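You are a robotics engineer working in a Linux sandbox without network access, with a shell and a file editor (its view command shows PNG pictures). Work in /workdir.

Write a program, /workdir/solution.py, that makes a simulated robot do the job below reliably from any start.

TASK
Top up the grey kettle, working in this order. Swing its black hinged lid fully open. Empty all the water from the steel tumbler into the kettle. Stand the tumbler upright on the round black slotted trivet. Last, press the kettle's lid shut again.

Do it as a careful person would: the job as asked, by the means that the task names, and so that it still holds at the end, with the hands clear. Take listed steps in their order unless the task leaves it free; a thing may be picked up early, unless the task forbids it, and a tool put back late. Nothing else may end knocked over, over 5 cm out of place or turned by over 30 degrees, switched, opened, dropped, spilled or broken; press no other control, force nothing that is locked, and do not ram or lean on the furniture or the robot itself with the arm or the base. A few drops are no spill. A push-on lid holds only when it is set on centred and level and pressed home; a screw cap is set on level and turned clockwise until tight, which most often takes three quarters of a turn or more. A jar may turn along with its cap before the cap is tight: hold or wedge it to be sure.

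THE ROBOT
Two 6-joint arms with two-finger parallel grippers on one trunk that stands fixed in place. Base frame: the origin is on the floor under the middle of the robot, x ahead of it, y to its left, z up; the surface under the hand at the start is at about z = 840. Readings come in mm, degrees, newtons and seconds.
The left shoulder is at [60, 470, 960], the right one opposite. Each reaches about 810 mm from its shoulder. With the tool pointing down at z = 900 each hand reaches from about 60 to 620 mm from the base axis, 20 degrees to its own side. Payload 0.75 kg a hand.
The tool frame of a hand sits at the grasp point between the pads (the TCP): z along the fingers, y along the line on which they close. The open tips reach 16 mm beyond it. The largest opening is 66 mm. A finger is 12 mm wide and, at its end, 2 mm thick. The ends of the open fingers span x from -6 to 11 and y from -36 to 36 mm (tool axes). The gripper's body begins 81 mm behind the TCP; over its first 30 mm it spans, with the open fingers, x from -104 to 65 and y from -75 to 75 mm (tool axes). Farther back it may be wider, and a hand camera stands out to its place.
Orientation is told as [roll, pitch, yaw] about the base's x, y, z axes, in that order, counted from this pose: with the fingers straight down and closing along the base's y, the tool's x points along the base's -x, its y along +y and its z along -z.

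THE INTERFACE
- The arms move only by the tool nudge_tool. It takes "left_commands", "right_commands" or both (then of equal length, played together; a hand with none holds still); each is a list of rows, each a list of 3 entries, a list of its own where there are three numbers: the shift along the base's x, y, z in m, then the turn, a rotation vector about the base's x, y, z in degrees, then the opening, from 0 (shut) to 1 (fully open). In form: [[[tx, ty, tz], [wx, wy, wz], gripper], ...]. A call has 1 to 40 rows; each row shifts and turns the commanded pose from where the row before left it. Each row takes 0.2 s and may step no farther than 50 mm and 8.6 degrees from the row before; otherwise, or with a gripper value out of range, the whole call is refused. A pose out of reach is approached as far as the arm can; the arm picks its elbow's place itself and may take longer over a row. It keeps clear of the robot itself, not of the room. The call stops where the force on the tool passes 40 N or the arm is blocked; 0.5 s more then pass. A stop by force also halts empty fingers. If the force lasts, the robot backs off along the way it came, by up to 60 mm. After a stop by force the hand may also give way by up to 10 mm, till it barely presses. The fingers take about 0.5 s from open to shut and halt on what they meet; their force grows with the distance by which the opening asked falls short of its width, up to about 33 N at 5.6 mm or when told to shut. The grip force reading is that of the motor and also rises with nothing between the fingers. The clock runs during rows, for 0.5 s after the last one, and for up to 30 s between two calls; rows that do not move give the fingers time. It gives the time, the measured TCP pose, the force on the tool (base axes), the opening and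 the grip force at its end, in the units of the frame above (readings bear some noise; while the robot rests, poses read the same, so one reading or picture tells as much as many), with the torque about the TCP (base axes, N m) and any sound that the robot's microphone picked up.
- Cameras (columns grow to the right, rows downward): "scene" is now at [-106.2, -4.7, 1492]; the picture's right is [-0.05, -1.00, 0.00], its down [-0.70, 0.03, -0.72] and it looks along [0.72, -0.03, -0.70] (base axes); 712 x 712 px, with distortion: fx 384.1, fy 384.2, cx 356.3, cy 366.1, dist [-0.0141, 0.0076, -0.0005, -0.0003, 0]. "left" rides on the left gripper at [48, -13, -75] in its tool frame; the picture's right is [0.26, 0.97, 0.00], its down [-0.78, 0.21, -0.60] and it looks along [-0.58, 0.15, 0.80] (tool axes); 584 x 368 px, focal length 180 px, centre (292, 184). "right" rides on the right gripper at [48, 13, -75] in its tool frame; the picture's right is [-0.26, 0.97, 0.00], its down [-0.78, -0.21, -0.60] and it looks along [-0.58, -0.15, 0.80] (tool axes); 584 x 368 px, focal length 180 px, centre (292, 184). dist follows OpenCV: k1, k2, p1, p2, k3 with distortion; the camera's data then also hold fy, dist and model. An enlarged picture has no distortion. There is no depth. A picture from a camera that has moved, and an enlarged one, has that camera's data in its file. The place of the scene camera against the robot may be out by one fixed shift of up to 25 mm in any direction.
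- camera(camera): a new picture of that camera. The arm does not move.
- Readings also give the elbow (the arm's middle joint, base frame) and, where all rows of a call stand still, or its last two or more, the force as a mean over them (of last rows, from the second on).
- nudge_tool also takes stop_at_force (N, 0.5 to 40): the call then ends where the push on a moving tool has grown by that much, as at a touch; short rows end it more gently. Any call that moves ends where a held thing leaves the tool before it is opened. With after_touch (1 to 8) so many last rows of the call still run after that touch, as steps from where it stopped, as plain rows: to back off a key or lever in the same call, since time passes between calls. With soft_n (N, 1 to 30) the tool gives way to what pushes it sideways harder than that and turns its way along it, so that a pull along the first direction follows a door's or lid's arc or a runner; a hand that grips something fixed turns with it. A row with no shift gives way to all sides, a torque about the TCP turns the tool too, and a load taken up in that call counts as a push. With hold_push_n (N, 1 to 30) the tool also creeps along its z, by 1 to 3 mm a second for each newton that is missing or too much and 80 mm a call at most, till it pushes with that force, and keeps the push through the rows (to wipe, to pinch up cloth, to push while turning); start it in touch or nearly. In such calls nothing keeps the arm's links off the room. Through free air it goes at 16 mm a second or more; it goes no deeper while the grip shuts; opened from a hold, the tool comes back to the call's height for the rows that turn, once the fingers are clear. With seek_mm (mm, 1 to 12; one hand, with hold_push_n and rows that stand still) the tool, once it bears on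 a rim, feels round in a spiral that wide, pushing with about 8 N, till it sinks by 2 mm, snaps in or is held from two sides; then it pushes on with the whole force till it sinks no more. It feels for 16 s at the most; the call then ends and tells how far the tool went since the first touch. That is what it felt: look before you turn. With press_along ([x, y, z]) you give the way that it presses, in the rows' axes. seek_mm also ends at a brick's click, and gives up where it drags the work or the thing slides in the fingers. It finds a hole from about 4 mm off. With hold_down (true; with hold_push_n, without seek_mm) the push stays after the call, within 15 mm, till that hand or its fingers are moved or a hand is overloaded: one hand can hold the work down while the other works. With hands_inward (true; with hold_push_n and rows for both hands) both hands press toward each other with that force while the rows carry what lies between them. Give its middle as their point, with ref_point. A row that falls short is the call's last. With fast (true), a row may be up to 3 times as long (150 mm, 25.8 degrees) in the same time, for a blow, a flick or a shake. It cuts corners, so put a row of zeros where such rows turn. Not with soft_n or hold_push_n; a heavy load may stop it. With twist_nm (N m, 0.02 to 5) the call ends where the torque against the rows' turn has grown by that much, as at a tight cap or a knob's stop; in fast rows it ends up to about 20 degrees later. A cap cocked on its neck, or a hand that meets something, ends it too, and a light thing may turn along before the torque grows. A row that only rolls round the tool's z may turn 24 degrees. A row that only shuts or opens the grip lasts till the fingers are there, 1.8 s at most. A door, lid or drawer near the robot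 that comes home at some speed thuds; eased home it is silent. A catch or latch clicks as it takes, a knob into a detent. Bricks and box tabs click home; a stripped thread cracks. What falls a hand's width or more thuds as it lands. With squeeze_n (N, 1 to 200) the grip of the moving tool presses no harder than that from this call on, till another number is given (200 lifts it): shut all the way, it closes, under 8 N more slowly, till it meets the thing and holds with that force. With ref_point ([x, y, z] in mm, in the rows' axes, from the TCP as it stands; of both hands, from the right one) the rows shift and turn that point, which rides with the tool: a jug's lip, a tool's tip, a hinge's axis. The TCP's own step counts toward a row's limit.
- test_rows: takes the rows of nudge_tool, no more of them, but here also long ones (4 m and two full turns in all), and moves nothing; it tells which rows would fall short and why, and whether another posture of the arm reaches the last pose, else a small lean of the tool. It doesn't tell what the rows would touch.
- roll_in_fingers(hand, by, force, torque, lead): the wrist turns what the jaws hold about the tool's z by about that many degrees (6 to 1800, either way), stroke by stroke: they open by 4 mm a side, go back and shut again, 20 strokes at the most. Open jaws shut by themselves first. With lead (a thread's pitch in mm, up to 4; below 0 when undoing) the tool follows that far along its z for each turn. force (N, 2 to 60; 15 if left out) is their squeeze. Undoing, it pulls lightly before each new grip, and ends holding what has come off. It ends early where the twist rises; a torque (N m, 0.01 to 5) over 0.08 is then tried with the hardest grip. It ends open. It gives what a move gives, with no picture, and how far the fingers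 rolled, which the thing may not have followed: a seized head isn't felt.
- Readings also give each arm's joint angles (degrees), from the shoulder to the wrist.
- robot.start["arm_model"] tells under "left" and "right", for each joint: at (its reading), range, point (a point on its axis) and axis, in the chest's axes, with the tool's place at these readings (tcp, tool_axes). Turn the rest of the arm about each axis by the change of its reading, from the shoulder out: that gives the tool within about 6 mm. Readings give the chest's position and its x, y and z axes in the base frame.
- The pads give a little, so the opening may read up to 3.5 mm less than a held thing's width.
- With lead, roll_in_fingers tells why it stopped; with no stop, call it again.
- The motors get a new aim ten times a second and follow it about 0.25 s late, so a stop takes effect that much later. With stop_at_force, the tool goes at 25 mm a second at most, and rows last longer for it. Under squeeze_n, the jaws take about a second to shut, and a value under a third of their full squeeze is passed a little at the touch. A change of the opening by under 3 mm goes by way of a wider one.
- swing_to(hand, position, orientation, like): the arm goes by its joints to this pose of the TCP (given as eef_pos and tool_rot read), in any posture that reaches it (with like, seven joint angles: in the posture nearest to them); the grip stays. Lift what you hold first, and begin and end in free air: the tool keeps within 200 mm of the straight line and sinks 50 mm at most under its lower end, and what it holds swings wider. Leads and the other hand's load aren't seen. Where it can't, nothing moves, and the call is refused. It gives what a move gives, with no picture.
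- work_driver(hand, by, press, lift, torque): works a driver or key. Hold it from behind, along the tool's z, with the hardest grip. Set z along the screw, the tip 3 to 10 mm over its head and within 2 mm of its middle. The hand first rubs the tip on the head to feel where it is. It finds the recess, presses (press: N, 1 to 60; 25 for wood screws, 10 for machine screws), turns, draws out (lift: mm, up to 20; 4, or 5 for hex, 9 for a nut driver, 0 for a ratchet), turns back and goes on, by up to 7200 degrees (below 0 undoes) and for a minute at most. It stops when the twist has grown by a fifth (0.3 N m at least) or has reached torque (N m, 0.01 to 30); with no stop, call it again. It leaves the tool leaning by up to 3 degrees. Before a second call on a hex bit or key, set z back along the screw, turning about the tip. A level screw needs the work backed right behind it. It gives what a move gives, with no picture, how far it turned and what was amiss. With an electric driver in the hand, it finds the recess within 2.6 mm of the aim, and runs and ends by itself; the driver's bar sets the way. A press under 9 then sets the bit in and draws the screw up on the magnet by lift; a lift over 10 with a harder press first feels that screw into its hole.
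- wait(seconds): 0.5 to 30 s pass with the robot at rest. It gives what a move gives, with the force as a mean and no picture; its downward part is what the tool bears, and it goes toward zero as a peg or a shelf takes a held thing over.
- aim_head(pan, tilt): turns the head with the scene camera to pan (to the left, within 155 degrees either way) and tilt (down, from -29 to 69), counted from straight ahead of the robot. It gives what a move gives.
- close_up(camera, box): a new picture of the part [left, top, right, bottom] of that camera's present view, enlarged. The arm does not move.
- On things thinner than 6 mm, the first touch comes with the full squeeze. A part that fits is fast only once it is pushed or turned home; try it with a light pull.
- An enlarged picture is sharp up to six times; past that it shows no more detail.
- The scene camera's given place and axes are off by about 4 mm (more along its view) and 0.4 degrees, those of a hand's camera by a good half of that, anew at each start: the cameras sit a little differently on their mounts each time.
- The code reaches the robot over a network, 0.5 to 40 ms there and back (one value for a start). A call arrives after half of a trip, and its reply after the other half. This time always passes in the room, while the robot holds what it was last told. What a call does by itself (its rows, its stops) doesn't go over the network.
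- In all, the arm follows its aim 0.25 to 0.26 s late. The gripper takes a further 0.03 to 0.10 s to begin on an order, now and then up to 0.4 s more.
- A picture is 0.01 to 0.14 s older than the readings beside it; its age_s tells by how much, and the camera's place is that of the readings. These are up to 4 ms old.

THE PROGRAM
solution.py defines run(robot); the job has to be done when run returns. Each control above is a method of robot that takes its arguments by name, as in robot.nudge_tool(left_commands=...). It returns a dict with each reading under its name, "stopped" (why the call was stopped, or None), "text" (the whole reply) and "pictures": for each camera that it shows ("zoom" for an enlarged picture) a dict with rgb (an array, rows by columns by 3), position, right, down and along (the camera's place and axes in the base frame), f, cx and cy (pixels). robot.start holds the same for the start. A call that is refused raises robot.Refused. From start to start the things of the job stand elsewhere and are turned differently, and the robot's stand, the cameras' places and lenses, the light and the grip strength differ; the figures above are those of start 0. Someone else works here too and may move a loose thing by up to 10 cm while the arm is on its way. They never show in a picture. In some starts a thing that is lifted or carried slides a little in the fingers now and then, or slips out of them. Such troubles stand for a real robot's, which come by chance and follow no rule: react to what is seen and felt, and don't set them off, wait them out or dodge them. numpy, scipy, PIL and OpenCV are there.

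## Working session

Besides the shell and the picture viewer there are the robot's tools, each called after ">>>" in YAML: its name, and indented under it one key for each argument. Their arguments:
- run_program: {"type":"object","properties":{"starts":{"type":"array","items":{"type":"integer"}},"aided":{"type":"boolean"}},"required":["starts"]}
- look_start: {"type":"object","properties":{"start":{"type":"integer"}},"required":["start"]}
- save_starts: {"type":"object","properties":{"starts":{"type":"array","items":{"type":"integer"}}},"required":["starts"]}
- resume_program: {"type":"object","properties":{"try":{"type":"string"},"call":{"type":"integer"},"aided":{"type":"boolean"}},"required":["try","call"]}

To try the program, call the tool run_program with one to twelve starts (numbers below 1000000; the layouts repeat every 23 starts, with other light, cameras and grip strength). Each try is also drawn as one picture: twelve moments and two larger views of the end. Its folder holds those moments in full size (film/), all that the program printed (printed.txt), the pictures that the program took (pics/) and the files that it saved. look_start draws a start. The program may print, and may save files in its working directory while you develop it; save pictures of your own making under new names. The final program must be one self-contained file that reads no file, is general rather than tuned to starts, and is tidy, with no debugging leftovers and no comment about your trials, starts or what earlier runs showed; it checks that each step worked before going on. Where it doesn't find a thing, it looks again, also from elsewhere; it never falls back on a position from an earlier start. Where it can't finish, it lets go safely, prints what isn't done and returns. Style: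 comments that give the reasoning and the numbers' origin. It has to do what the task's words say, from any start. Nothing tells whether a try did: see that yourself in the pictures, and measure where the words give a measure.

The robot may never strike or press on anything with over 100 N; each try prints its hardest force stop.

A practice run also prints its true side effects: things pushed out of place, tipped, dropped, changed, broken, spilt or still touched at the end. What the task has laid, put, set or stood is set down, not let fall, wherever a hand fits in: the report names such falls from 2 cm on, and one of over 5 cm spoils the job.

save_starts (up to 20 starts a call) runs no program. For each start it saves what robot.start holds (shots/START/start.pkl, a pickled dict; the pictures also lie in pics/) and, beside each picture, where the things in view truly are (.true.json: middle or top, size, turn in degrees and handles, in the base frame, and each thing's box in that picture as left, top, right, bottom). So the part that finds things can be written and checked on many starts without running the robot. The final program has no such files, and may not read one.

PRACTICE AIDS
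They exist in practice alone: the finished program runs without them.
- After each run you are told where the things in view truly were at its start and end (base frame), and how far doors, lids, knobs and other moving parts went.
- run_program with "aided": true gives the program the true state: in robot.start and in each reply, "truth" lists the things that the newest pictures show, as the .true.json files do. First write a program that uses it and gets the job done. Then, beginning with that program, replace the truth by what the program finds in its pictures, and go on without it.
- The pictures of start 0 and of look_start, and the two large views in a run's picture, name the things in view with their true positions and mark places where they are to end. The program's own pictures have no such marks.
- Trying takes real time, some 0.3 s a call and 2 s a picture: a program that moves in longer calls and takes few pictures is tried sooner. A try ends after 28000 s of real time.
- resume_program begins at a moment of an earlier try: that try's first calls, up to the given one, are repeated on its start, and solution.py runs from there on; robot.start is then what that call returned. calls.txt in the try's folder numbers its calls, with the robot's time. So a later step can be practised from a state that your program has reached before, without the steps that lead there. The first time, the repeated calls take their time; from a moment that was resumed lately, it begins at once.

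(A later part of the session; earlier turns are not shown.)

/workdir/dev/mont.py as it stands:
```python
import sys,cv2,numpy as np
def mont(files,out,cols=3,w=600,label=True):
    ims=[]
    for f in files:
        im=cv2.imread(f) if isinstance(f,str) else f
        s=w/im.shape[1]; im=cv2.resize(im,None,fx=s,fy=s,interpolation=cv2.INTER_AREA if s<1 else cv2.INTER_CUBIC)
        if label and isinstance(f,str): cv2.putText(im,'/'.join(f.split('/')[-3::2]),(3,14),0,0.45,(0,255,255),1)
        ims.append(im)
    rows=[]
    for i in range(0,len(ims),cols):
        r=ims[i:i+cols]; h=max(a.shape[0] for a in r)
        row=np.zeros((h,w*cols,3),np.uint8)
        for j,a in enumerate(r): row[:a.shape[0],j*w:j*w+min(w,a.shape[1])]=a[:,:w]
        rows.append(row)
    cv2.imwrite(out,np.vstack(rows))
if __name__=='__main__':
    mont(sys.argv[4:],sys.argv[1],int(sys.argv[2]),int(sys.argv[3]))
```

```bash
cd /workdir && cat src/30_calibration.py src/40_shapes.py
```

```text
# ------------------------------------------------------------------ calibration

CELL = 2.0                                  # about the size of the counter's finest speckles
GRID = vec(*np.meshgrid(np.arange(140, 860, CELL), np.arange(-700, 700, CELL), indexing="ij"),
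           COUNTER)
# What the open fingers hide in the left hand's picture; the right one is its mirror image.
FINGER_OUTLINES = [[[0, 118], [242, 120], [240, 160], [150, 320], [100, 368], [0, 368]],
                   [[338, 152], [365, 150], [540, 218], [584, 258], [584, 368], [383, 368]]]


def speckles(brightness, valid):
    """The counter's pattern at sizes from 2 to 10 mm, free of light and shade."""
    weight = valid.astype(np.float32)

    def smooth(cells):
        return (cv2.GaussianBlur(brightness * weight, (0, 0), cells)
                / (cv2.GaussianBlur(weight, (0, 0), cells) + 1e-6))

    return np.clip(smooth(1) - smooth(5), -0.15, 0.15) * weight


def peak_offset(before, peak, after):
    """Where the parabola through three neighbouring values has its top."""
    return 0.5 * (before - after) / min(before - 2 * peak + after, -1e-9)


class Calibration:
    """Finds the errors of both arms and all three cameras from the speckled counter.

    The scene camera's pictures make a map of the bare counter. Patches of it are found again
    in the hand cameras' pictures, taken in various postures, and one least-squares fit then
    brings all the sightings into agreement, which leaves errors of about a millimetre.
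    """

    # The size to be expected of each error, from the robot's description: the scene camera's
    # place and axes; for each arm its joint zeros, lean and place, and the camera's seat.
    SPREAD = np.r_[[10] * 3, [0.5] * 3,
                   np.tile(np.r_[1.5, 1, 1, 3, 2, 3, 0.4, 0.4, [1] * 3, [2] * 3, [0.25] * 3], 2)]

    def __init__(self, arms):
        self.arms = arms
        self.errors = np.zeros(len(self.SPREAD))
        self.sightings = []

    def make_map(self, views, hulls):
        """Map the counter from scene pictures, leaving out the things with these hulls."""
        self.scene = views[0]
        seen = [view.shows(GRID) for view in views]
        count = np.sum(seen, 0)
        brightness = (sum(view.sample(view.brightness(0.8), GRID) * shown
                          for view, shown in zip(views, seen)) / np.maximum(count, 1))
        brightness = brightness.astype(np.float32)
        # The counter is dark, with weak edges. Anything else lies off its plane.
        smooth = cv2.GaussianBlur(brightness, (0, 0), 1.5)
        usual = np.median(brightness[(count > 0) & (abs(GRID[..., 0] - 420) < 180)])
        other = (smooth > usual + 0.75) | (np.hypot(*np.gradient(smooth)) > 0.1) | (count == 0)
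        other = cv2.morphologyEx(other.astype(np.uint8), cv2.MORPH_CLOSE, np.ones((9, 9), np.uint8))
        _, labels, stats, _ = cv2.connectedComponentsWithStats(other)
        other = ((labels > 0) & (stats[labels, cv2.CC_STAT_AREA] > 60)).astype(np.uint8)
        for hull in hulls:
            shadow = self.scene.on_level(self.scene.pixel(hull), COUNTER)
            cells = ((shadow - GRID[0, 0])[:, 1::-1] / CELL).astype(np.int32)
            cv2.fillConvexPoly(other, cv2.convexHull(cells), 1)
        bare = 1 - cv2.dilate(other, np.ones((5, 5), np.uint8))
        # The cupboards below the counter's front edge show as strips nearer than x = 260.
        _, labels, stats, middles = cv2.connectedComponentsWithStats(bare)
        keep = (stats[:, cv2.CC_STAT_AREA] > 1500) & (GRID[0, 0, 0] + CELL * middles[:, 1] > 260)
        self.bare = keep[labels] & (labels > 0)
        self.map = speckles(brightness, self.bare)

    def patches(self, view, free, half, search):
        """Map points and the pixels at which the view shows them, by patch correlation."""
        ray = GRID - view.position
        footprint = view.depth(GRID) * norm(ray) / abs(ray[..., 2]) / view.focal
        valid = view.shows(GRID) & (view.sample(free, GRID) > 0.99) & (footprint < 9)
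        pattern = speckles(view.sample(view.brightness(0.4), GRID), valid)
        usable = cv2.erode((valid & self.bare).astype(np.uint8),
                           np.ones((2 * half - 6,) * 2, np.uint8))
        reach = half + search
        points, pixels = [], []
        for i, j in np.argwhere(usable[reach:-reach:9, reach:-reach:9]) * 9 + reach:
            score = cv2.matchTemplate(self.map[i - reach:i + reach + 1, j - reach:j + reach + 1],
                                      pattern[i - half:i + half + 1, j - half:j + half + 1],
                                      cv2.TM_CCOEFF_NORMED)
            a, b = np.unravel_index(score.argmax(), score.shape)
            if score[a, b] > 0.5 and 0 < a < 2 * search and 0 < b < 2 * search:
                shift = [a + peak_offset(*score[a - 1:a + 2, b]) - search,
                         b + peak_offset(*score[a, b - 1:b + 2]) - search, 0]
                points.append(GRID[i, j] + CELL * np.array(shift))
                pixels.append(view.pixel(GRID[i, j]))
        return np.array(points), np.array(pixels)

    def sight(self, arm):
        """Take a picture with the open hand and keep its matches. Gives whether it served."""
        told = View.of(arm.robot.camera(camera=arm.side)["pictures"][arm.side])
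        free = np.ones(told.rgb.shape[:2], np.float32)
        cv2.fillPoly(free, [np.array(outline) for outline in FINGER_OUTLINES], 0)
        free = free if arm.side == "left" else free[:, ::-1].copy()
        view, error = arm.true_view(told, arm.reading), np.zeros(6)
        # First a wide search (6 degrees at 500 mm), then narrow ones from the pose so found.
        for half, search, tolerance in ((16, 30, 3.0), (12, 5, 1.2), (12, 3, 0.8)):
            points, pixels = self.patches(view.moved(error), free, half, search)
            if len(points) < 15:
                return False

            def misfit(e):
                return np.r_[(view.moved(e).pixel(points) - pixels).ravel(), e[:3] / 30, e[3:] / 10]

            for scale in (1.5 * tolerance, 0.5 * tolerance):
                error = least_squares(misfit, error, loss="cauchy", f_scale=scale).x
        good = np.flatnonzero(norm(view.moved(error).pixel(points) - pixels) < 0.8)
        if len(good) < max(25, 0.6 * len(points)):
            return False
        good = good[np.linspace(0, len(good) - 1, min(len(good), 70)).astype(int)]
        self.sightings.append((arm, arm.reading, told, self.scene.pixel(points[good]), pixels[good]))
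        return True

    def use(self, errors):
        self.errors = errors
        for arm, part in zip(self.arms, np.split(errors[6:], 2)):
            arm.set_errors(part)

    def solve(self):
        """Fit all errors to the sightings. Gives the median misfit in pixels."""
        def misfit(errors):
            self.use(errors)
            scene = self.scene.moved(errors[:6])
            parts = [(arm.true_view(told, reading).pixel(scene.on_level(mapped, COUNTER)) - pixels)
                     .ravel() / 0.5 for arm, reading, told, mapped, pixels in self.sightings]
            return np.concatenate(parts + [errors / self.SPREAD])

        fit = least_squares(misfit, self.errors, x_scale=self.SPREAD, loss="soft_l1", f_scale=2,
                            ftol=1e-5)
        self.use(fit.x)
        return 0.5 * np.median(abs(fit.fun[:-len(self.SPREAD)]))


# ------------------------------------------------------------------ shapes
# All sizes are measured in enlarged pictures from the calibrated cameras.

def box_points(x, y, z, step=16):
    """Points on the faces of a box with these ranges."""
    axes = [np.linspace(low, high, int((high - low) / step) + 2) for low, high in (x, y, z)]
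    points = vec(*np.meshgrid(*axes)).reshape(-1, 3)
    return points[((points == points.min(0)) | (points == points.max(0))).any(1)]


# In tool axes: rail, wrist, the housing on top and its post, and the hand camera underneath.
HAND_BODY = np.vstack([box_points((-22, 22), (-75, 75), (-110, -81), 23),
                       box_points((-26, 26), (-28, 28), (-215, -120), 30),
                       box_points((-104, -56), (-22, 22), (-137, -88), 25),
                       box_points((-55, -25), (-10, 10), (-125, -105), 31),
                       box_points((30, 65), (-24, 24), (-95, -74), 25)])
# Cross sections of a finger: z, its span in x, and its inner and outer face beyond the opening.
FINGER = np.array([[17, -2, 8, 0, 2], [8, -5, 9, 0, 5], [0, -7, 10, 1, 8], [-10, -11, 12, 1, 12],
                   [-20, -14, 13, 2, 16], [-32, -19, 15, 2, 21], [-45, -24, 22, 3, 27],
                   [-58, -28, 28, 4, 29], [-72, -20, 20, 4, 29]], float)


def hand_points(opening):
    fingers = [[x, side * (opening / 2 + y), z] for z, low, high, inner, outer in FINGER
               for x in (low, (low + high) / 2, high) for y in (inner, outer) for side in (-1, 1)]
    return np.vstack([fingers, HAND_BODY])


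def to_rod(points, start, end, radius):
    start, run = np.asarray(start, float), np.subtract(end, start)
    share = np.clip((points - start) @ run / (run @ run), 0, 1)
    return norm(points - start - share[..., None] * run) - radius


def to_prism(*beyond):
    """The distance to a solid, from how far a point is beyond each of its crossing bounds."""
    beyond = np.stack(np.broadcast_arrays(*beyond), -1)
    return norm(np.maximum(beyond, 0)) + np.minimum(beyond.max(-1), 0)


class Kettle:
    """Its own axes start on the counter under the middle of its body, with x to the spout."""

    RIM, RIM_RADIUS, FOOT_RADIUS = 196.0, 60.0, 79.0
    HINGE = np.array([-61.5, 0, 199])
    KNOB, KNOB_RADIUS = np.array([13.0, 0, 222]), 12.0
    LID_RADIUS, LID_FRONT, LID_UNDER, LID_TOP = 58.0, 42.0, 190.0, 208.0
    OPEN = 82.0                             # the hinge's stop
    HANDLE = np.array([[-58.0, 0, 175], [-102, 0, 177], [-121, 0, 157], [-124, 0, 62],
                       [-105, 0, 45], [-75, 0, 40]])

    def __init__(self, x, y, heading, lid=0.0):
        self.place, self.heading, self.lid = vec(x, y, COUNTER), heading, lid
        self.axes = rot_z(heading)

    def world(self, points):
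        return self.place + np.asarray(points, float) @ self.axes.T

    def on_lid(self, points, lid):
        """Where points of the shut lid (kettle's axes) are when it is open by that angle."""
        return self.world(self.HINGE + apply(rot_y(-np.asarray(lid, float)), points - self.HINGE))

    def lid_axes(self, lid):
        return self.axes @ rot_y(-np.asarray(lid, float))

    def hull(self):
        return self.world(np.vstack([ring(88, 0, 24), ring(66, 215, 24), [[86, 0, 200]],
                                     self.HANDLE + [-16, 14, 12], self.HANDLE + [-16, -14, 12]]))

    def to_body(self, points):
        p = (points - self.place) @ self.axes
        radius = self.FOOT_RADIUS + (self.RIM_RADIUS - self.FOOT_RADIUS) * p[..., 2] / self.RIM
        parts = [to_prism(norm(p[..., :2]) - np.maximum(radius, self.RIM_RADIUS),
                          p[..., 2] - self.RIM),
                 to_rod(p, (50, 0, 184), (71, 0, 187), 11),         # spout
                 to_rod(p, (-38, 65, 22), (-56, 97, 22), 20)]       # switch
        parts += [to_rod(p, a, b, 12) for a, b in zip(self.HANDLE, self.HANDLE[1:])]
        return np.min(parts, 0)

    def to_lid(self, points, lid, knob=True):
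        p = (points - self.world(self.HINGE)) @ self.lid_axes(lid) + self.HINGE
        radius = norm(p[..., :2])
        dome = self.LID_TOP - 6 * np.minimum(radius / self.LID_RADIUS, 1) ** 2
        distance = to_prism(np.maximum(radius - self.LID_RADIUS, p[..., 0] - self.LID_FRONT),
                            np.maximum(p[..., 2] - dome, self.LID_UNDER - p[..., 2]))
        if knob:
            distance = np.minimum(distance, to_rod(p, self.KNOB - 12 * UP, self.KNOB - 3 * UP,
                                                   self.KNOB_RADIUS + 1))
        return distance

    def distance(self, points):
        # The exact shape is slow to ask, and is only needed close by.
        distance = to_rod(points, self.world((-20, 0, 60)), self.world((-20, 0, 200)), 135)
        near = points[distance < 40]
        distance[distance < 40] = np.minimum(self.to_body(near), self.to_lid(near, self.lid))
        return distance


class Tumbler:
    HEIGHT, RIM_RADIUS = 97.0, 38.0
    PROFILE = np.array([[0, 27.3], [85, 33.8], [97, 38.0]])     # height and radius

    def __init__(self, x, y, z=COUNTER):
        self.place = vec(x, y, z)

    @classmethod
    def radius(cls, height):
        return np.interp(height, *cls.PROFILE.T)

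    @classmethod
    def points(cls):
        return np.vstack([ring(cls.radius(z), z, 16) for z in (0, 25, 50, 75, cls.HEIGHT)])

    def hull(self):
        return self.place + self.points() * [1.2, 1.2, 1]

    def distance(self, points):
        p = points - self.place
        return to_prism(norm(p[..., :2]) - self.radius(p[..., 2]), p[..., 2] - self.HEIGHT)


class Trivet:
    HEIGHT, RADIUS = 18.0, 90.0

    def __init__(self, x, y):
        self.place = vec(x, y, COUNTER)

    def hull(self):
        return self.place + np.vstack([ring(self.RADIUS + 10, z, 24) for z in (0, self.HEIGHT)])

    def distance(self, points):
        p = points - self.place
        return to_prism(norm(p[..., :2]) - self.RADIUS, p[..., 2] - self.HEIGHT)
```

```bash
cd /workdir && cat src/50_plans.py
```

```text
# ------------------------------------------------------------------ plans
# A plan is chosen from many candidate paths at once. Their poses are arrays whose first axis
# runs along the path and whose second runs over the candidates.

def choices(*options):
    """All combinations of the options, one flat array for each."""
    return [grid.ravel().astype(float) for grid in np.meshgrid(*options, indexing="ij")]


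def finer(table, parts):
    """A table of waypoints with each step cut into so many parts."""
    table = np.asarray(table, float)
    share = (np.arange(parts) / parts).reshape((-1,) + (1,) * table.ndim)
    steps = np.swapaxes(table[:-1] + share * (table[1:] - table[:-1]), 0, 1)
    return np.concatenate([steps.reshape((-1,) + table.shape[1:]), table[-1:]])


def placed(points, origins, axes):
    """Points of a body at each of these poses."""
    return origins[..., None, :] + points @ inv(axes)


def strain(q):
    """How ill a joint path suits the arm; infinite where it cannot be followed.

    A stretched arm is the least exact, a folded one comes near its own base, and a roll that
    races ahead of the other joints tells of a path close by the wrist's singular posture.
    """
    step = abs(np.diff(q, axis=0)).max((0, -1), initial=0)
    cost = ((np.maximum(65 - q[..., 2].min(0), 0) / 15) ** 2
            + (np.maximum(q[..., 2].max(0) - 145, 0) / 10) ** 2
            + (np.maximum(step - 8, 0) / 6) ** 2)
    return np.where(in_range(q).all(0) & (step < 22), cost, np.inf)


def best(cost, spare):
    """The index and total cost of the best candidate that has room, or (None, inf).

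    spare(indices) gives how many mm those candidates have beyond what they need. That is the
    slow part, so it is asked in order of cost until no better candidate can follow.
    """
    order = np.argsort(cost)[:np.isfinite(cost).sum()]
    winner, lowest = None, np.inf
    for first in range(0, len(order), 20):
        some = order[first:first + 20]
        if cost[some[0]] >= lowest:
            break
        room = spare(some)
        total = np.where(room > 0, cost[some] + (np.maximum(12 - room, 0) / 6) ** 2, np.inf)
        if total.min() < lowest:
            winner, lowest = some[total.argmin()], total.min()
    return winner, lowest


def gap(arm, q, body, things, floor=COUNTER):
    """The least distance along each joint path from the forearm, and from the body (points
    in tool axes), to the things and to the floor."""
    elbow, wrist, tcp, tool = arm.links(q)
    hand = placed(body, tcp, tool)
    forearm = np.stack([wrist + share * (elbow - wrist) for share in (0, 0.15, 0.3, 0.5, 0.7)], -2)
    least = hand[..., 2].min((0, -1)) - floor
    for thing in things:
        least = np.minimum(least, thing.distance(hand).min((0, -1)))
        least = np.minimum(least, thing.distance(forearm).min((0, -1)) - 40)
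    return least


def free_path(arm, goal, things):
    """A joint path of the empty hand from where it is to the goal, or None.

    The way is straight in the joints if that is clear, else with the arm drawn up and back
    near one or both ends.
    """
    rise, first, last = choices([0, 0.35, 0.7, 1], [0.0, 0.3], [0.7, 1.0])
    vias = [arm.q + share[:, None] * (goal - arm.q) for share in (first, last)]
    for via in vias:
        via[:, 1:3] += rise[:, None] * ([-28, 85] - via[:, 1:3])
    q = finer([arm.q + 0 * vias[0], *vias, goal + 0 * vias[0]], 10)
    body = hand_points(OPENING)
    # Next to its ends the way cannot have more room than they have.
    ends = [gap(arm, q[i][None, :1], body, things) for i in (0, -1)]
    room = np.min([gap(arm, q[part], body, things) - min(35, end[0] - 4)
                   for part, end in zip((slice(0, 6), slice(6, -6), slice(-6, None)),
                                        (ends[0], [np.inf], ends[1]))], 0)
    length = abs(np.diff(q, axis=0)).max(-1).sum(0)
    return q[:, np.where(room > 0, length, np.inf).argmin()] if room.max() > 0 else None


class KnobPinch:
    """A pinch on the lid's knob that rides with the lid between shut and open.

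    In the lid's axes the fingers close level, along the heading `turn`, and the tool leans
    by `lean` about that line. A rigid pinch leaves the light kettle at rest, so the lean
    changes on the way, by `swivel`, only where the arm could not follow otherwise.
    """

    POINT = np.array([3.0, 0, 6])           # the middle of the pads, in tool axes
    WIDTH = 46.0                            # opening that leaves 11 mm on each side of the knob
    BACK = 60.0                             # how far off the hand waits

    def __init__(self, arm, turn, lean, swivel, cost=0.0):
        self.arm, self.turn, self.lean, self.swivel, self.cost = arm, turn, lean, swivel, cost

    def pose(self, kettle, lid, back=0.0):
        lean = self.lean + self.swivel * lid / kettle.OPEN
        tool = kettle.lid_axes(lid) @ rot_z(self.turn) @ rot_y(180 + lean)
        return kettle.on_lid(kettle.KNOB, lid) - apply(tool, self.POINT + vec(0, 0, back)), tool

    @classmethod
    def plan(cls, arm, kettle, closing):
        lids = np.r_[0, 0, np.linspace(0, kettle.OPEN + 2, 16), [kettle.OPEN] * 2]
        backs = np.r_[cls.BACK, cls.BACK / 2, np.zeros(16), cls.BACK / 2, cls.BACK]
        lids, backs = [column[::-1 if closing else 1, None] for column in (lids, backs)]
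        turn, lean, end = choices(np.arange(0, 360, 10), *[np.arange(-80, 81, 10)] * 2)
        tcps, tools = cls(arm, turn, lean, end - lean).pose(kettle, lids, backs)
        # A swivel about any line but the hinge's twists the kettle as well.
        twist = abs(end - lean) / 25 * (1 + abs(sin(turn))) + (lean / 72) ** 6 + (end / 72) ** 6
        body = hand_points(cls.WIDTH)

        def spare(some):
            points = placed(body, tcps[:, some], tools[:, some])
            to_lid = [kettle.to_lid(at, lid, knob=False) for at, lid in zip(points, lids[:, 0])]
            # The fingers are meant to come near the lid; the rest keeps farther off.
            room = np.minimum(to_lid, kettle.to_body(points)) - np.where(body[:, 2] > -60, -6, 5)
            return np.where(np.min(to_lid, (0, 2)) > 0, room.min((0, 2)), 0)

        index, cost = best(strain(arm.joint_path(tcps, tools)) + twist, spare)
        return None if index is None else cls(arm, turn[index], lean[index], (end - lean)[index], cost)


class FingerLift:
    """Works the lid with the lower of the open fingers, where the hinge is on the far side
    and the knob swings out of reach.

    The finger dips into the spout, gets its pad under the lid's front edge and lifts. To shut
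    the lid, the upper finger draws its top edge forward, and it comes down on the lower one.
    """

    # Waypoints: the lid's angle, the lower fingertip's x and z on the lid, the tool's pitch
    # and the opening. The pad is steep in the spout, which is only 34 mm long.
    OPENS = dict(
        near=[[0, 50, 260, 62, 66], [0, 47, 212, 62, 66], [0, 47, 184, 62, 66]],
        swing=[[0, 47, 184, 62, 66], [0, 37, 184, 62, 66], [5, 35, 184, 52, 66],
               [10, 32, 186, 42, 66], [20, 24, 190, 30, 66], [30, 20, 192, 25, 66],
               [45, 20, 192, 22, 66], [60, 20, 192, 18, 66], [78, 20, 192, 15, 66]],
        off=[[82, 20, 192, 15, 66], [82, 20, 140, 15, 66]])
    SHUTS = dict(
        near=[[82, 80, 160, 50, 42], [82, 40, 180, 50, 42], [82, 10, 182, 50, 42]],
        swing=[[82, 10, 182, 50, 42], [76, 3, 182, 50, 42], [68, 3, 182, 50, 42],
               [60, 10, 186, 45, 42], [45, 18, 190, 35, 42], [35, 20, 192, 28, 66],
               [20, 26, 190, 32, 66], [12, 33, 187, 42, 66], [6, 37, 186, 52, 66]],
        off=[[6, 37, 186, 52, 66], [3, 50, 192, 58, 66], [0, 56, 260, 62, 66]])

    def __init__(self, arm, side, turn, swerve, cost=0.0):
        self.arm, self.side, self.turn, self.swerve, self.cost = arm, side, turn, swerve, cost

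    def pose(self, kettle, table):
        """The tool heads for the hinge, but for `turn` at first and `swerve` more when open."""
        lid, x, z, pitch, opening = np.moveaxis(table, -1, 0)
        heading = kettle.heading + 180 + self.turn + self.swerve * lid / kettle.OPEN
        tool = rot_z(heading) @ rot_y(90 + pitch) @ rot_z(90 * self.side)
        tip = vec(3, -self.side * opening / 2, 16)
        return kettle.on_lid(vec(x, 0, z), lid) - apply(tool, tip), tool

    @classmethod
    def plan(cls, arm, kettle, closing):
        table = finer(np.vstack(list((cls.SHUTS if closing else cls.OPENS).values())), 2)[:, None]
        side, turn, swerve = choices([-1, 1], [-20, -10, 0, 10, 20], np.arange(-30, 31, 10))
        q = arm.joint_path(*cls(arm, side, turn, swerve).pose(kettle, table))
        # Its margins are smaller than those of a pinch on the knob, so it counts as dearer.
        cost = strain(q) + 3.5 + (turn / 15) ** 2 + ((turn + swerve) / 35) ** 2
        index = cost.argmin()
        return cls(arm, side[index], turn[index], swerve[index], cost[index]) if cost[index] < np.inf else None


class Hold:
    """How the tumbler sits in the fingers: its foot and its axes, in the tool's axes.

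    It tapers from 76 to 55 mm and the hand opens 66 mm, so it is taken from the side and low
    down. The tool is pitched so that the hand camera under it clears the counter.
    """

    PITCH, HEIGHT, DEPTH = 28.0, 31.0, 7.0  # the TCP is this high and this far past the axis

    def __init__(self, foot=None, axes=None):
        self.axes = rot_y(90 + self.PITCH).T if axes is None else axes
        self.foot = self.axes @ [-self.DEPTH, 0, -self.HEIGHT] if foot is None else foot

    def pose(self, foot, axes):
        """The hand's pose that gives the tumbler this one."""
        tool = axes @ self.axes.T
        return foot - apply(tool, self.foot), tool

    def tumbler(self, tcp, tool):
        return tcp + apply(tool, self.foot), tool @ self.axes

    def body(self):
        return np.vstack([hand_points(60), placed(Tumbler.points(), self.foot, self.axes)])


def bearing(arm, point):
    return atan2(point[..., 1] - arm.base[1], point[..., 0] - arm.base[0])


class Stand:
    """The hand's way to and from a tumbler that stands at a place, along a heading."""

    # Waypoints: how far back along the heading and how far up.
    SIDEWAYS = np.array([[85.0, 70], [70, 0], [35, 0], [0, 0]])
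    LIFT = 55.0

    def __init__(self, arm, place, heading, cost=0.0):
        self.arm, self.place, self.heading, self.cost = arm, place, heading, cost

    def pose(self, hold, back, up):
        axes = rot_z(self.heading + 0.0 * (back + up))
        return hold.pose(self.place + apply(axes, vec(-back, 0, up)), axes)

    @classmethod
    def plans(cls, arm, place, hold, things):
        """The ways that have room among the things, best first."""
        back, up = finer(np.vstack([cls.SIDEWAYS, [0, cls.LIFT]]), 3).T[..., None]
        slant = np.r_[0.0, np.outer(np.arange(12, 90, 12), [-1, 1]).ravel()]
        heading = bearing(arm, place) + slant
        q = arm.joint_path(*cls(arm, place, heading).pose(hold, back, up))
        room = gap(arm, q, hand_points(OPENING), things, floor=-np.inf) - 6
        cost = strain(q) + (slant / 45) ** 2 + (np.maximum(25 - room, 0) / 12) ** 2
        cost[room < 0] = np.inf
        return [cls(arm, place, heading[i], cost[i]) for i in np.argsort(cost) if cost[i] < np.inf]


@functools.cache
def headroom(margin=19, cell=4, half=65):
    """For each cell round an open kettle, the height from which on a point keeps the margin
    from it. The margin covers 5 mm of calibration error and 10 mm of sag."""
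    kettle, cells = Kettle(0, 0, 0, Kettle.OPEN), cell * np.arange(-half, half + 1)
    heights = np.full((len(cells),) * 2, float(margin))
    for z in range(margin, 340, 3):
        heights[kettle.distance(vec(cells[:, None], cells, COUNTER + z)) < margin] = z + 3

    def lookup(points):
        i, j = np.moveaxis(np.clip(points[..., :2] / cell + half + 0.5, 0, 2 * half).astype(int), -1, 0)
        return heights[i, j]

    return lookup


class Pour:
    """Tips the tumbler over the kettle, as low as the rim and the open lid allow.

    The hand heads along `heading` at first and the tumbler tips toward `way`; both turn by
    `drift` as it tips. From the first drop on, the stream's middle stays at the point `aim`.
    The half-full tumbler starts to pour at 55 degrees and is empty before 100.
    """

    TILTS = np.array([0.0, 12, 24, 35, 45, 54, 63, 72, 81, 90, 99, 108])
    FLOWING = 45.0
    # The middle of what the open lid leaves free, and places up to 18 mm from the axis.
    AIMS = np.array([[6.0, 0, 0], [20, 0, 0], [13, 14, 0], [13, -14, 0], [0, 18, 0], [0, -18, 0]])

    def __init__(self, arm, heading, way, drift, aim, heights=None, cost=0.0):
        self.arm, self.heading, self.way, self.drift = arm, heading, way, drift
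        self.aim, self.heights, self.cost = aim, heights, cost

    def tumbler(self, kettle, tilt, height):
        """The tumbler's foot and axes at this tilt, with its lip so high above the rim."""
        way = rot_z(self.way + self.drift * tilt / self.TILTS[-1])
        # The stream is thrown 22 mm in a fall of 80 mm, and the last drops fall straight.
        short = apply(way, vec(1.2 * np.sqrt(height), 0, 0))
        # Before the water flows the tumbler keeps nearer to the arm, which saves reach.
        back = vec(45 * np.maximum(1 - tilt / self.FLOWING, 0), 0, 0)
        lip = (kettle.world(self.aim + vec(0, 0, kettle.RIM + height)) - short
               - apply(rot_z(bearing(self.arm, kettle.place)), back))
        tipped = way @ rot_y(tilt)
        return (lip - apply(tipped, [Tumbler.RIM_RADIUS, 0, Tumbler.HEIGHT]),
                tipped @ rot_z(self.heading - self.way))

    def poses(self, kettle, hold, tilts):
        return hold.pose(*self.tumbler(kettle, tilts, np.interp(tilts, self.TILTS, self.heights)))

    @classmethod
    def plans(cls, arm, kettle, hold):
        """The best few ways to pour with this arm, best first."""
        slant, aside, side, drift, aim = choices(np.arange(-60, 61, 10), np.arange(45, 121, 15),
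                                                 [-1, 1], [-25, 0, 25], range(len(cls.AIMS)))
        heading = bearing(arm, kettle.place) + slant
        every = cls(arm, heading, heading + side * aside, drift, cls.AIMS[aim.astype(int)])
        # Only those are worked out that the arm can follow at a usual height.
        tilts, body = cls.TILTS[:, None], hold.body()
        usual = np.interp(tilts, [0, 54, 108], [120, 50, 35])
        kept = strain(arm.joint_path(*hold.pose(*every.tumbler(kettle, tilts, usual)))) < np.inf
        kept |= strain(arm.joint_path(*hold.pose(*every.tumbler(kettle, tilts, usual + 100)))) < np.inf
        slant, aside, drift, aim = slant[kept], aside[kept], drift[kept], aim[kept]
        every = cls(arm, every.heading[kept], every.way[kept], drift, every.aim[kept])
        heights = np.empty((len(tilts), kept.sum()))
        for row, tilt in zip(heights, tilts):
            tcps, tools = hold.pose(*every.tumbler(kettle, tilt, 60.0))
            points = placed(body, (tcps - kettle.place) @ kettle.axes, kettle.axes.T @ tools)
            row[:] = np.maximum(60 + (headroom()(points) - points[..., 2]).max(-1), 25)
        # The height changes by 1.6 mm a degree at most, which is about that of tipping in place.
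        heights = (heights - 1.6 * abs(tilts - tilts.T)[..., None]).max(1)
        q = arm.joint_path(*hold.pose(*every.tumbler(kettle, tilts, heights)))
        fall = heights[5:10].mean(0)
        # Tipped sideways the tumbler lies on one finger; tipped forward it may swivel.
        cost = (strain(q) + (fall / 70) ** 2 + (slant / 60) ** 2 + cos(aside) ** 2
                + (drift / 40) ** 2 + 0.8 * (aim > 0))
        plans = []
        while len(plans) < 3:
            i, total = best(cost, lambda some: gap(arm, q[:, some], body, [kettle]) - 5)
            if i is None:
                break
            plans.append(cls(arm, every.heading[i], every.way[i], drift[i], every.aim[i], heights[:, i], total))
            cost[(abs(slant - slant[i]) < 15) & (abs(wrap(every.way - every.way[i])) < 60)] = np.inf
        return plans


def level_path(arm, q, hold, onward, things):
    """A joint path from q that carries the tumbler upright to the first of the hand's poses
    `onward`, in a posture from which the rest of them can be followed. Gives it and its cost.

    The tumbler swings about the arm's waist, higher than the dishes on the counter. The
    hand's slant against the arm changes early or late, so as to get round or squarely
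    through the wrist's straight posture.
    """
    def polar(tcp, tool):
        foot, axes = hold.tumbler(tcp, tool)
        turn = bearing(arm, foot)
        return np.array([turn, norm((foot - arm.base)[:2]), foot[2],
                         wrap(atan2(axes[1, 0], axes[0, 0]) - turn)])

    start, end = polar(*arm.links(q)[2:]), polar(onward[0][0], onward[1][0])
    high, far = max(start[2], end[2], COUNTER + 130), max(start[1], end[1])
    slants = [start[3], 0, end[3]]
    z, radius, first, last, early, late = choices(
        [COUNTER + 130, high, high + 60], [min(start[1], end[1]), far, min(far, 480)],
        slants, slants, [0, 1], [0, 1])
    way = [start, [*start[:3], np.where(early, first, start[3])], [start[0], radius, z, first],
           [end[0], radius, z, last], [*end[:3], np.where(late, last, end[3])], end]
    way = [np.stack(np.broadcast_arrays(*point, z)[:4], -1) for point in way]
    turn, radius, z, slant = np.moveaxis(finer(way, 14), -1, 0)
    feet = vec(arm.base[0] + radius * cos(turn), arm.base[1] + radius * sin(turn), z)
    paths = arm.joint_path(*hold.pose(feet, rot_z(turn + slant)), near=q)
    rest = arm.joint_path(*[np.repeat(part[:, None], paths.shape[1], 1) for part in onward], near=paths[-1])
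    length = norm(np.diff(feet, axis=0)).sum(0) + 3 * abs(np.diff(slant, axis=0)).sum(0)
    cost = strain(paths) + length / 400 + np.where(strain(rest) < np.inf, 0, np.inf)
    body = hold.body()
    # Next to its ends the way cannot have more room than they have.
    needed = min(25, *[gap(arm, paths[i][None, :1], body, things)[0] - 6 for i in (0, -1)])
    index, cost = best(cost, lambda some: 2 * (gap(arm, paths[::2, some], body, things) - needed))
    return (None if index is None else paths[:, index]), cost
```

```bash
cd /workdir && cat dev/devkit.py dev/e8.py dev/e7.py dev/off.py dev/show.sh
```

```text
# ---- development only
import pickle, sys, time
_log=open('log.txt','w') if __name__=='<run_path>' else sys.stdout
np.set_printoptions(precision=1,suppress=True,linewidth=200)
def log(*a): print(*a,file=_log,flush=True)
def zoom(robot,wide,X,half):
    c=wide.pixel(np.asarray(X,float)); h=min(half*wide.focal/wide.depth(np.asarray(X,float)),355); c=np.clip(c,h,712-h)
    r=robot.close_up(camera='scene',box=[int(c[0]-h),int(c[1]-h),int(c[0]+h),int(c[1]+h)])
    zoom.truth=r.get('truth'); return View.of(r['pictures']['zoom'])
def truth(t):
    T={}
    for o in t: T.setdefault(o['name'],{}).update(o)
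    return T
def calibrate_dev(robot,sides=SIDES,poses=None):
    arms=[Arm(robot,s) for s in SIDES]; cal=Calibration(arms); wide=View.of(robot.start['pictures']['scene']); T=truth(robot.start['truth'])
    hull=lambda c,r,top: np.vstack([ring(r,COUNTER,24),ring(r,top,24)])+[c[0],c[1],0]
    cal.make_map([zoom(robot,wide,[450,y,840],330) for y in (250,-250)],[hull(T['kettle lid']['centre'],88,1040),hull(T['steel tumbler']['centre'],45,937),hull(T['trivet']['top'],100,860)])
    for arm in arms:
        if arm.side not in sides: continue
        for x,y,z,pitch,slant,roll in poses or [(330,330,1150,90,0,0),(320,200,1170,70,25,-40),(300,100,1180,55,0,60),(300,100,1180,55,0,-60),(310,200,1170,60,-30,0),(260,330,1020,55,0,0)]:
            p=np.array([x,-arm.sign*y,z],float); st=arm.follow([arm.joints(p,arm.axes(p,pitch,-arm.sign*slant,-arm.sign*roll))],pace=(40,8))
            log(arm.side,st,arm.q,arm.pose()[0]-p,cal.sight(arm))
        arm.follow([arm.home],pace=(40,8))
    t=time.time(); log('misfit',cal.solve(),time.time()-t); log(np.round(cal.errors,2).tolist())
    return arms,cal,wide,T
def true_kettle(T):
    l=T['kettle lid']; ax=np.array(l['axis'],float); y=T['kettle']['yaw']; h=vec(cos(y),sin(y),0); o=np.array(l['pivot'])-61.5*h
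    return Kettle(o[0],o[1],y+180,l['now'])
def state(tag,arm):
    T=truth(arm.reply.get('truth') or [])
    g=lambda n,k:T.get(n,{}).get(k)
    extra={k:v for k,v in arm.reply.items() if not any(k.startswith(s) for s in('left','right','chest','head','time','text','truth','pictures')) and v is not None}
    log(tag,'t',arm.reply['time'],'tcp',arm.pose()[0],'F',arm.force,'open',arm.opening,arm.reply[arm.side+'_grasp_force'],'lid',g('kettle lid','now'),'kettle',g('kettle','centre'),g('kettle','yaw'),g('kettle','tilt'),'cup',g('steel tumbler','centre'),g('steel tumbler','tilt'),extra)

class Spy:
    """Wraps the robot: logs stops, sounds and jumps of the things."""
    def __init__(s,robot): s.robot=robot; s.start=robot.start; s.Refused=robot.Refused; s.T=truth(robot.start.get('truth') or []); s.n=0; s.last=robot.start
    def __getattr__(s,name):
        def call(**k):
            r=getattr(s.robot,name)(**k); s.n+=1; T=truth(r.get('truth') or [])
            if 'left_eef_pos' in r: s.last=r
            if r.get('stopped') or r.get('heard'): log('   !',s.n,name,r.get('stopped'),r.get('heard'),r.get('left_force'),r.get('right_force'))
            for n in ('kettle','steel tumbler','trivet'):
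                if n in T and 'centre' in T[n] and 'centre' in s.T.get(n,{}):
                    d=np.subtract(T[n]['centre'],s.T[n]['centre']); near=min(norm(np.subtract(s.last[a+'_eef_pos'],T[n]['centre'])) for a in SIDES)
                    if norm(d)>3 and not(n=='steel tumbler' and near<45): log('   ! moved',s.n,name,n,d,'yaw',s.T[n]['yaw'],T[n]['yaw'],'nearest tcp',round(near),'t',r.get('time'))
            for n in T: s.T.setdefault(n,{}).update(T[n])
            return r
        return call
def run(robot):
    robot=Spy(robot)
    arms,cal,wide,T=calibrate_dev(robot); K=true_kettle(T); C=Tumbler(*T['steel tumbler']['centre'][:2]); V=Trivet(*T['trivet']['top'][:2])
    def go(arm,ps,**k): return arm.follow(arm.joint_path(*ps,near=arm.q),**k)
    def look(X,h=130): zoom(robot,wide,X,h)
    g=min(filter(None,[KnobPinch.plan(a,K,False) for a in arms]),key=lambda g:g.cost); arm=g.arm; log(vars(g))
    arm.grip=46/66; arm.follow(free_path(arm,arm.joints(*g.pose(K,0,60)),[K,C,V]))
    go(arm,g.pose(K,np.zeros(3),np.array([40,20,15.])),pace=(15,4)); arm.settle(*g.pose(K,0,15)); go(arm,g.pose(K,np.zeros(2),np.array([7,0.])),pace=(6,4)); arm.settle(*g.pose(K,0)); state('at',arm)
    arm.set_grip(0,squeeze_n=6); state('grip',arm)
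    tcp,tool=arm.pose(); t0,R0=g.pose(K,0); dp=R0.T@(tcp-t0); dR=R0.T@tool; log('offset',dp,rotvec(dR))
    def arc(a): t,R=g.pose(K,a); return t+apply(R,dp),R@dR
    go(arm,arc(np.linspace(0,78,14)),pace=(5,3)); state('78',arm)
    for a in (81,83): go(arm,arc(np.array([a*1.])),pace=(3,2),touching=True); state(a,arm); log('  err',arm.pose()[0]-arc(a)[0])
    arm.set_grip(46); state('rel',arm); go(arm,g.pose(K,np.full(3,83.),np.array([20,40,60.])),pace=(10,4)); state('back',arm)
    K=true_kettle(robot.T); arm.grip=1; arm.follow(free_path(arm,arm.home,[K,C,V])); look(K.world([0,0,200]),170)
    arm=arms[1]; H=Hold(); S=Stand.plans(arm,C.place,H,[K,V])[0]; P=Pour.plans(arm,K,H)[0]; log(vars(S),vars(P))
    arm.follow(free_path(arm,arm.joints(*S.pose(H,85,70)),[K,C,V])); go(arm,S.pose(H,np.array([78,70.]),np.array([35,4.])),pace=(15,4)); arm.settle(*S.pose(H,70,0)); state('pre',arm); look(C.place+50*UP,100); robot.camera(camera='right')
    go(arm,S.pose(H,np.array([60,50,40.]),0),pace=(8,4)); arm.settle(*S.pose(H,40,0)); robot.camera(camera='right'); go(arm,S.pose(H,np.array([30,15,0.]),0),pace=(5,4)); state('in',arm); log(S.pose(H,0,0)[0]); look(C.place+50*UP,100); robot.camera(camera='right')
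    arm.set_grip(0,squeeze_n=20); state('grip',arm); arm.load=0.2
    go(arm,S.pose(H,0,np.array([15,30,45.])),pace=(6,4)); state('up',arm); log(H.tumbler(*arm.pose())[0]); look(C.place+95*UP,100); robot.camera(camera='right')
    p,c=level_path(arm,arm.q,H,P.tumbler(K,0.)[0],P.heading,[K,V]); log(p[::6]); arm.follow(p,pace=(20,4)); state('over',arm); log(arm.q,H.tumbler(*arm.pose())[0],P.tumbler(K,0.)[0])
    last=0
    for t in (40,50,58,66,75,85,100,118):
        go(arm,H.pose(*P.tumbler(K,np.linspace(last,t,6))),pace=(12,3)); last=t; state(t,arm); f,A=H.tumbler(*arm.pose()); log('   ',arm.q,f+A@[0,0,48.5],acos(A[2,2])); look(K.world([0,0,230]),130)
    log(robot.T['steel tumbler'],robot.T['kettle']); arm.load=0.08
    go(arm,H.pose(*P.tumbler(K,np.linspace(118,0,20))),pace=(20,6)); state('level',arm); look(K.world([0,0,260]),130)
    D=Stand.plans(arm,V.place+18*UP,H,[K])[0]; p,c=level_path(arm,arm.q,H,D.place+45*UP,D.heading,[K,V]); arm.follow(p); arm.settle(*D.pose(H,0,45)); state('above',arm); look(V.place+100*UP)
    for u in (10,4,0,-4,-8):
        go(arm,D.pose(H,0,np.array([u*1.])),pace=(5,4),touching=u<10); state(u,arm); log('   ',arm.pose()[0]-D.pose(H,0,u)[0])
    arm.relax(); state('relax',arm); arm.set_grip(66); arm.load=0; state('rel',arm); go(arm,D.pose(H,np.array([20,45,70,85.]),np.array([0,0,5,70.])),pace=(8,4)); state('off',arm); look(V.place+60*UP)
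def run(robot):
    arms,cal,wide,T=calibrate_dev(robot,['left']); arm=arms[0]; K=true_kettle(T)
    def go(ps,**k):
        return arm.follow(arm.joint_path(*zip(*ps),near=arm.q),**k)
    def look(): zoom(robot,wide,K.world([0,0,230]),130)
    def pose(lid,x,z,pitch,op=66):
        R=K.axes@rot_z(180.)@rot_y(90.+pitch)@rot_z(90.)
        s=-np.sign(R[2,1]); return K.on_lid(np.array([x,0,z],float),lid)-R@[3,s*op/2,16],R
    arm.follow([arm.joints(*pose(0,50,280,62))])
    go([pose(0,47,z,62) for z in (250,212)],pace=(15,4)); arm.settle(*pose(0,47,212,62)); state('above',arm); arm.take(robot.wait(seconds=1)); state('w',arm); arm.take(robot.wait(seconds=1)); state('w',arm); look(); robot.camera(camera='left')
    log(pose(0,47,212,62)[0])
    go([pose(0,47,z,62) for z in (198,184)],pace=(5,4)); state('in',arm); log(pose(0,47,184,62)[0]); look(); robot.camera(camera='left')
    for w in [(0,37,184,62),(5,35,184,52),(10,32,186,42),(20,24,190,30),(30,20,192,25),(55,20,192,20),(75,20,192,15),(82,20,192,15),(85,20,192,15)]:
        go([pose(*w)],pace=(4,3),touching=True); state(w,arm); log('    ',arm.q,arm.pose()[0]-pose(*w)[0])
        if w[0] in(0,10,30,85): look()
    go([pose(82,20,z,15) for z in (180,150)],pace=(5,3),touching=True); state('back',arm); look()
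    arm.set_grip(42)
    go([pose(82,50,150,50,42),pose(82,40,180,50,42)],pace=(15,4)); arm.settle(*pose(82,40,180,50,42)); state('pre',arm); look()
    go([pose(82,20,182,50,42),pose(82,8,182,50,42)],pace=(5,3)); state('cage',arm); look()
    for w in [(76,6,182,50,42),(70,6,182,50,42),(60,10,186,45,42),(45,18,190,35,42),(30,22,191,28,42),(20,26,190,32,42),(10,33,186,44,42),(5,36,184,52,42)]:
        go([pose(*w)],pace=(4,3),touching=True); state(w,arm); log('    ',arm.q,arm.pose()[0]-pose(*w)[0])
        if w[0] in(60,20): look()
    for w in [(0,38,184,62,42),(0,47,184,62,42),(0,47,230,62,42)]:
        go([pose(*w)],pace=(4,3),touching=True); state(w,arm)
    look()
import sys,glob,pickle,time
sys.path.insert(0,'/workdir/dev')
from layouts import L
exec(''.join(open(f).read() for f in sorted(glob.glob('/workdir/src/[1-8]*.py'))))
np.set_printoptions(precision=1,suppress=True,linewidth=200)
class Fake:
    start=pickle.load(open('/workdir/shots/0/start.pkl','rb'))
arms=[Arm(Fake,s) for s in SIDES]
def lay(s):
    d=L[s]; y=d['yaw']; o=np.array(d['pivot'])-61.5*vec(cos(y),sin(y),0)
    return Kettle(o[0],o[1],y+180),Tumbler(*d['cup'][:2]),Trivet(*d['trivet'][:2])
import json
def loadview(f,err=np.zeros(6)):
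    p=json.load(open(f.replace('.png','.json'))); p['rgb']=cv2.imread(f)[...,::-1].copy(); return View.of(p).moved(np.array(err,float))
def chart(v,O,ex,ey,xr,yr,s=4,step=10,gain=1.5):
    xs=np.arange(xr[0],xr[1],1/s)+.5/s; ys=np.arange(yr[1],yr[0],-1/s)-.5/s
    X=np.array(O)+xs[None,:,None]*np.array(ex)+ys[:,None,None]*np.array(ey)
    im=v.sample(cv2.convertScaleAbs(v.rgb[...,::-1],alpha=gain),X)
    for x in range(-400,400,step):
        for y in range(-400,400,step):
            u,w=int((x-xr[0])*s),int((yr[1]-y)*s); big=x%50==0 and y%50==0
            cv2.circle(im,(u,w),2 if big else 1,(0,0,255) if big else (0,255,0),-1)
            if big: cv2.putText(im,f'{x},{y}',(u+3,w-3),0,.4,(0,255,255),1)
    return im
#!/bin/bash
# show.sh [cols] [width] [skip]: log of the last run and a montage of its zooms
cd /workdir; d=$(ls -d runs/* | tail -1); echo $d; tail -n +${4:-15} $d/log.txt | cut -c1-220; python3 dev/mont.py dev/a.png ${1:-4} ${2:-400} $(ls $d/pics/*zoom.png | tail -n +${3:-3})
```

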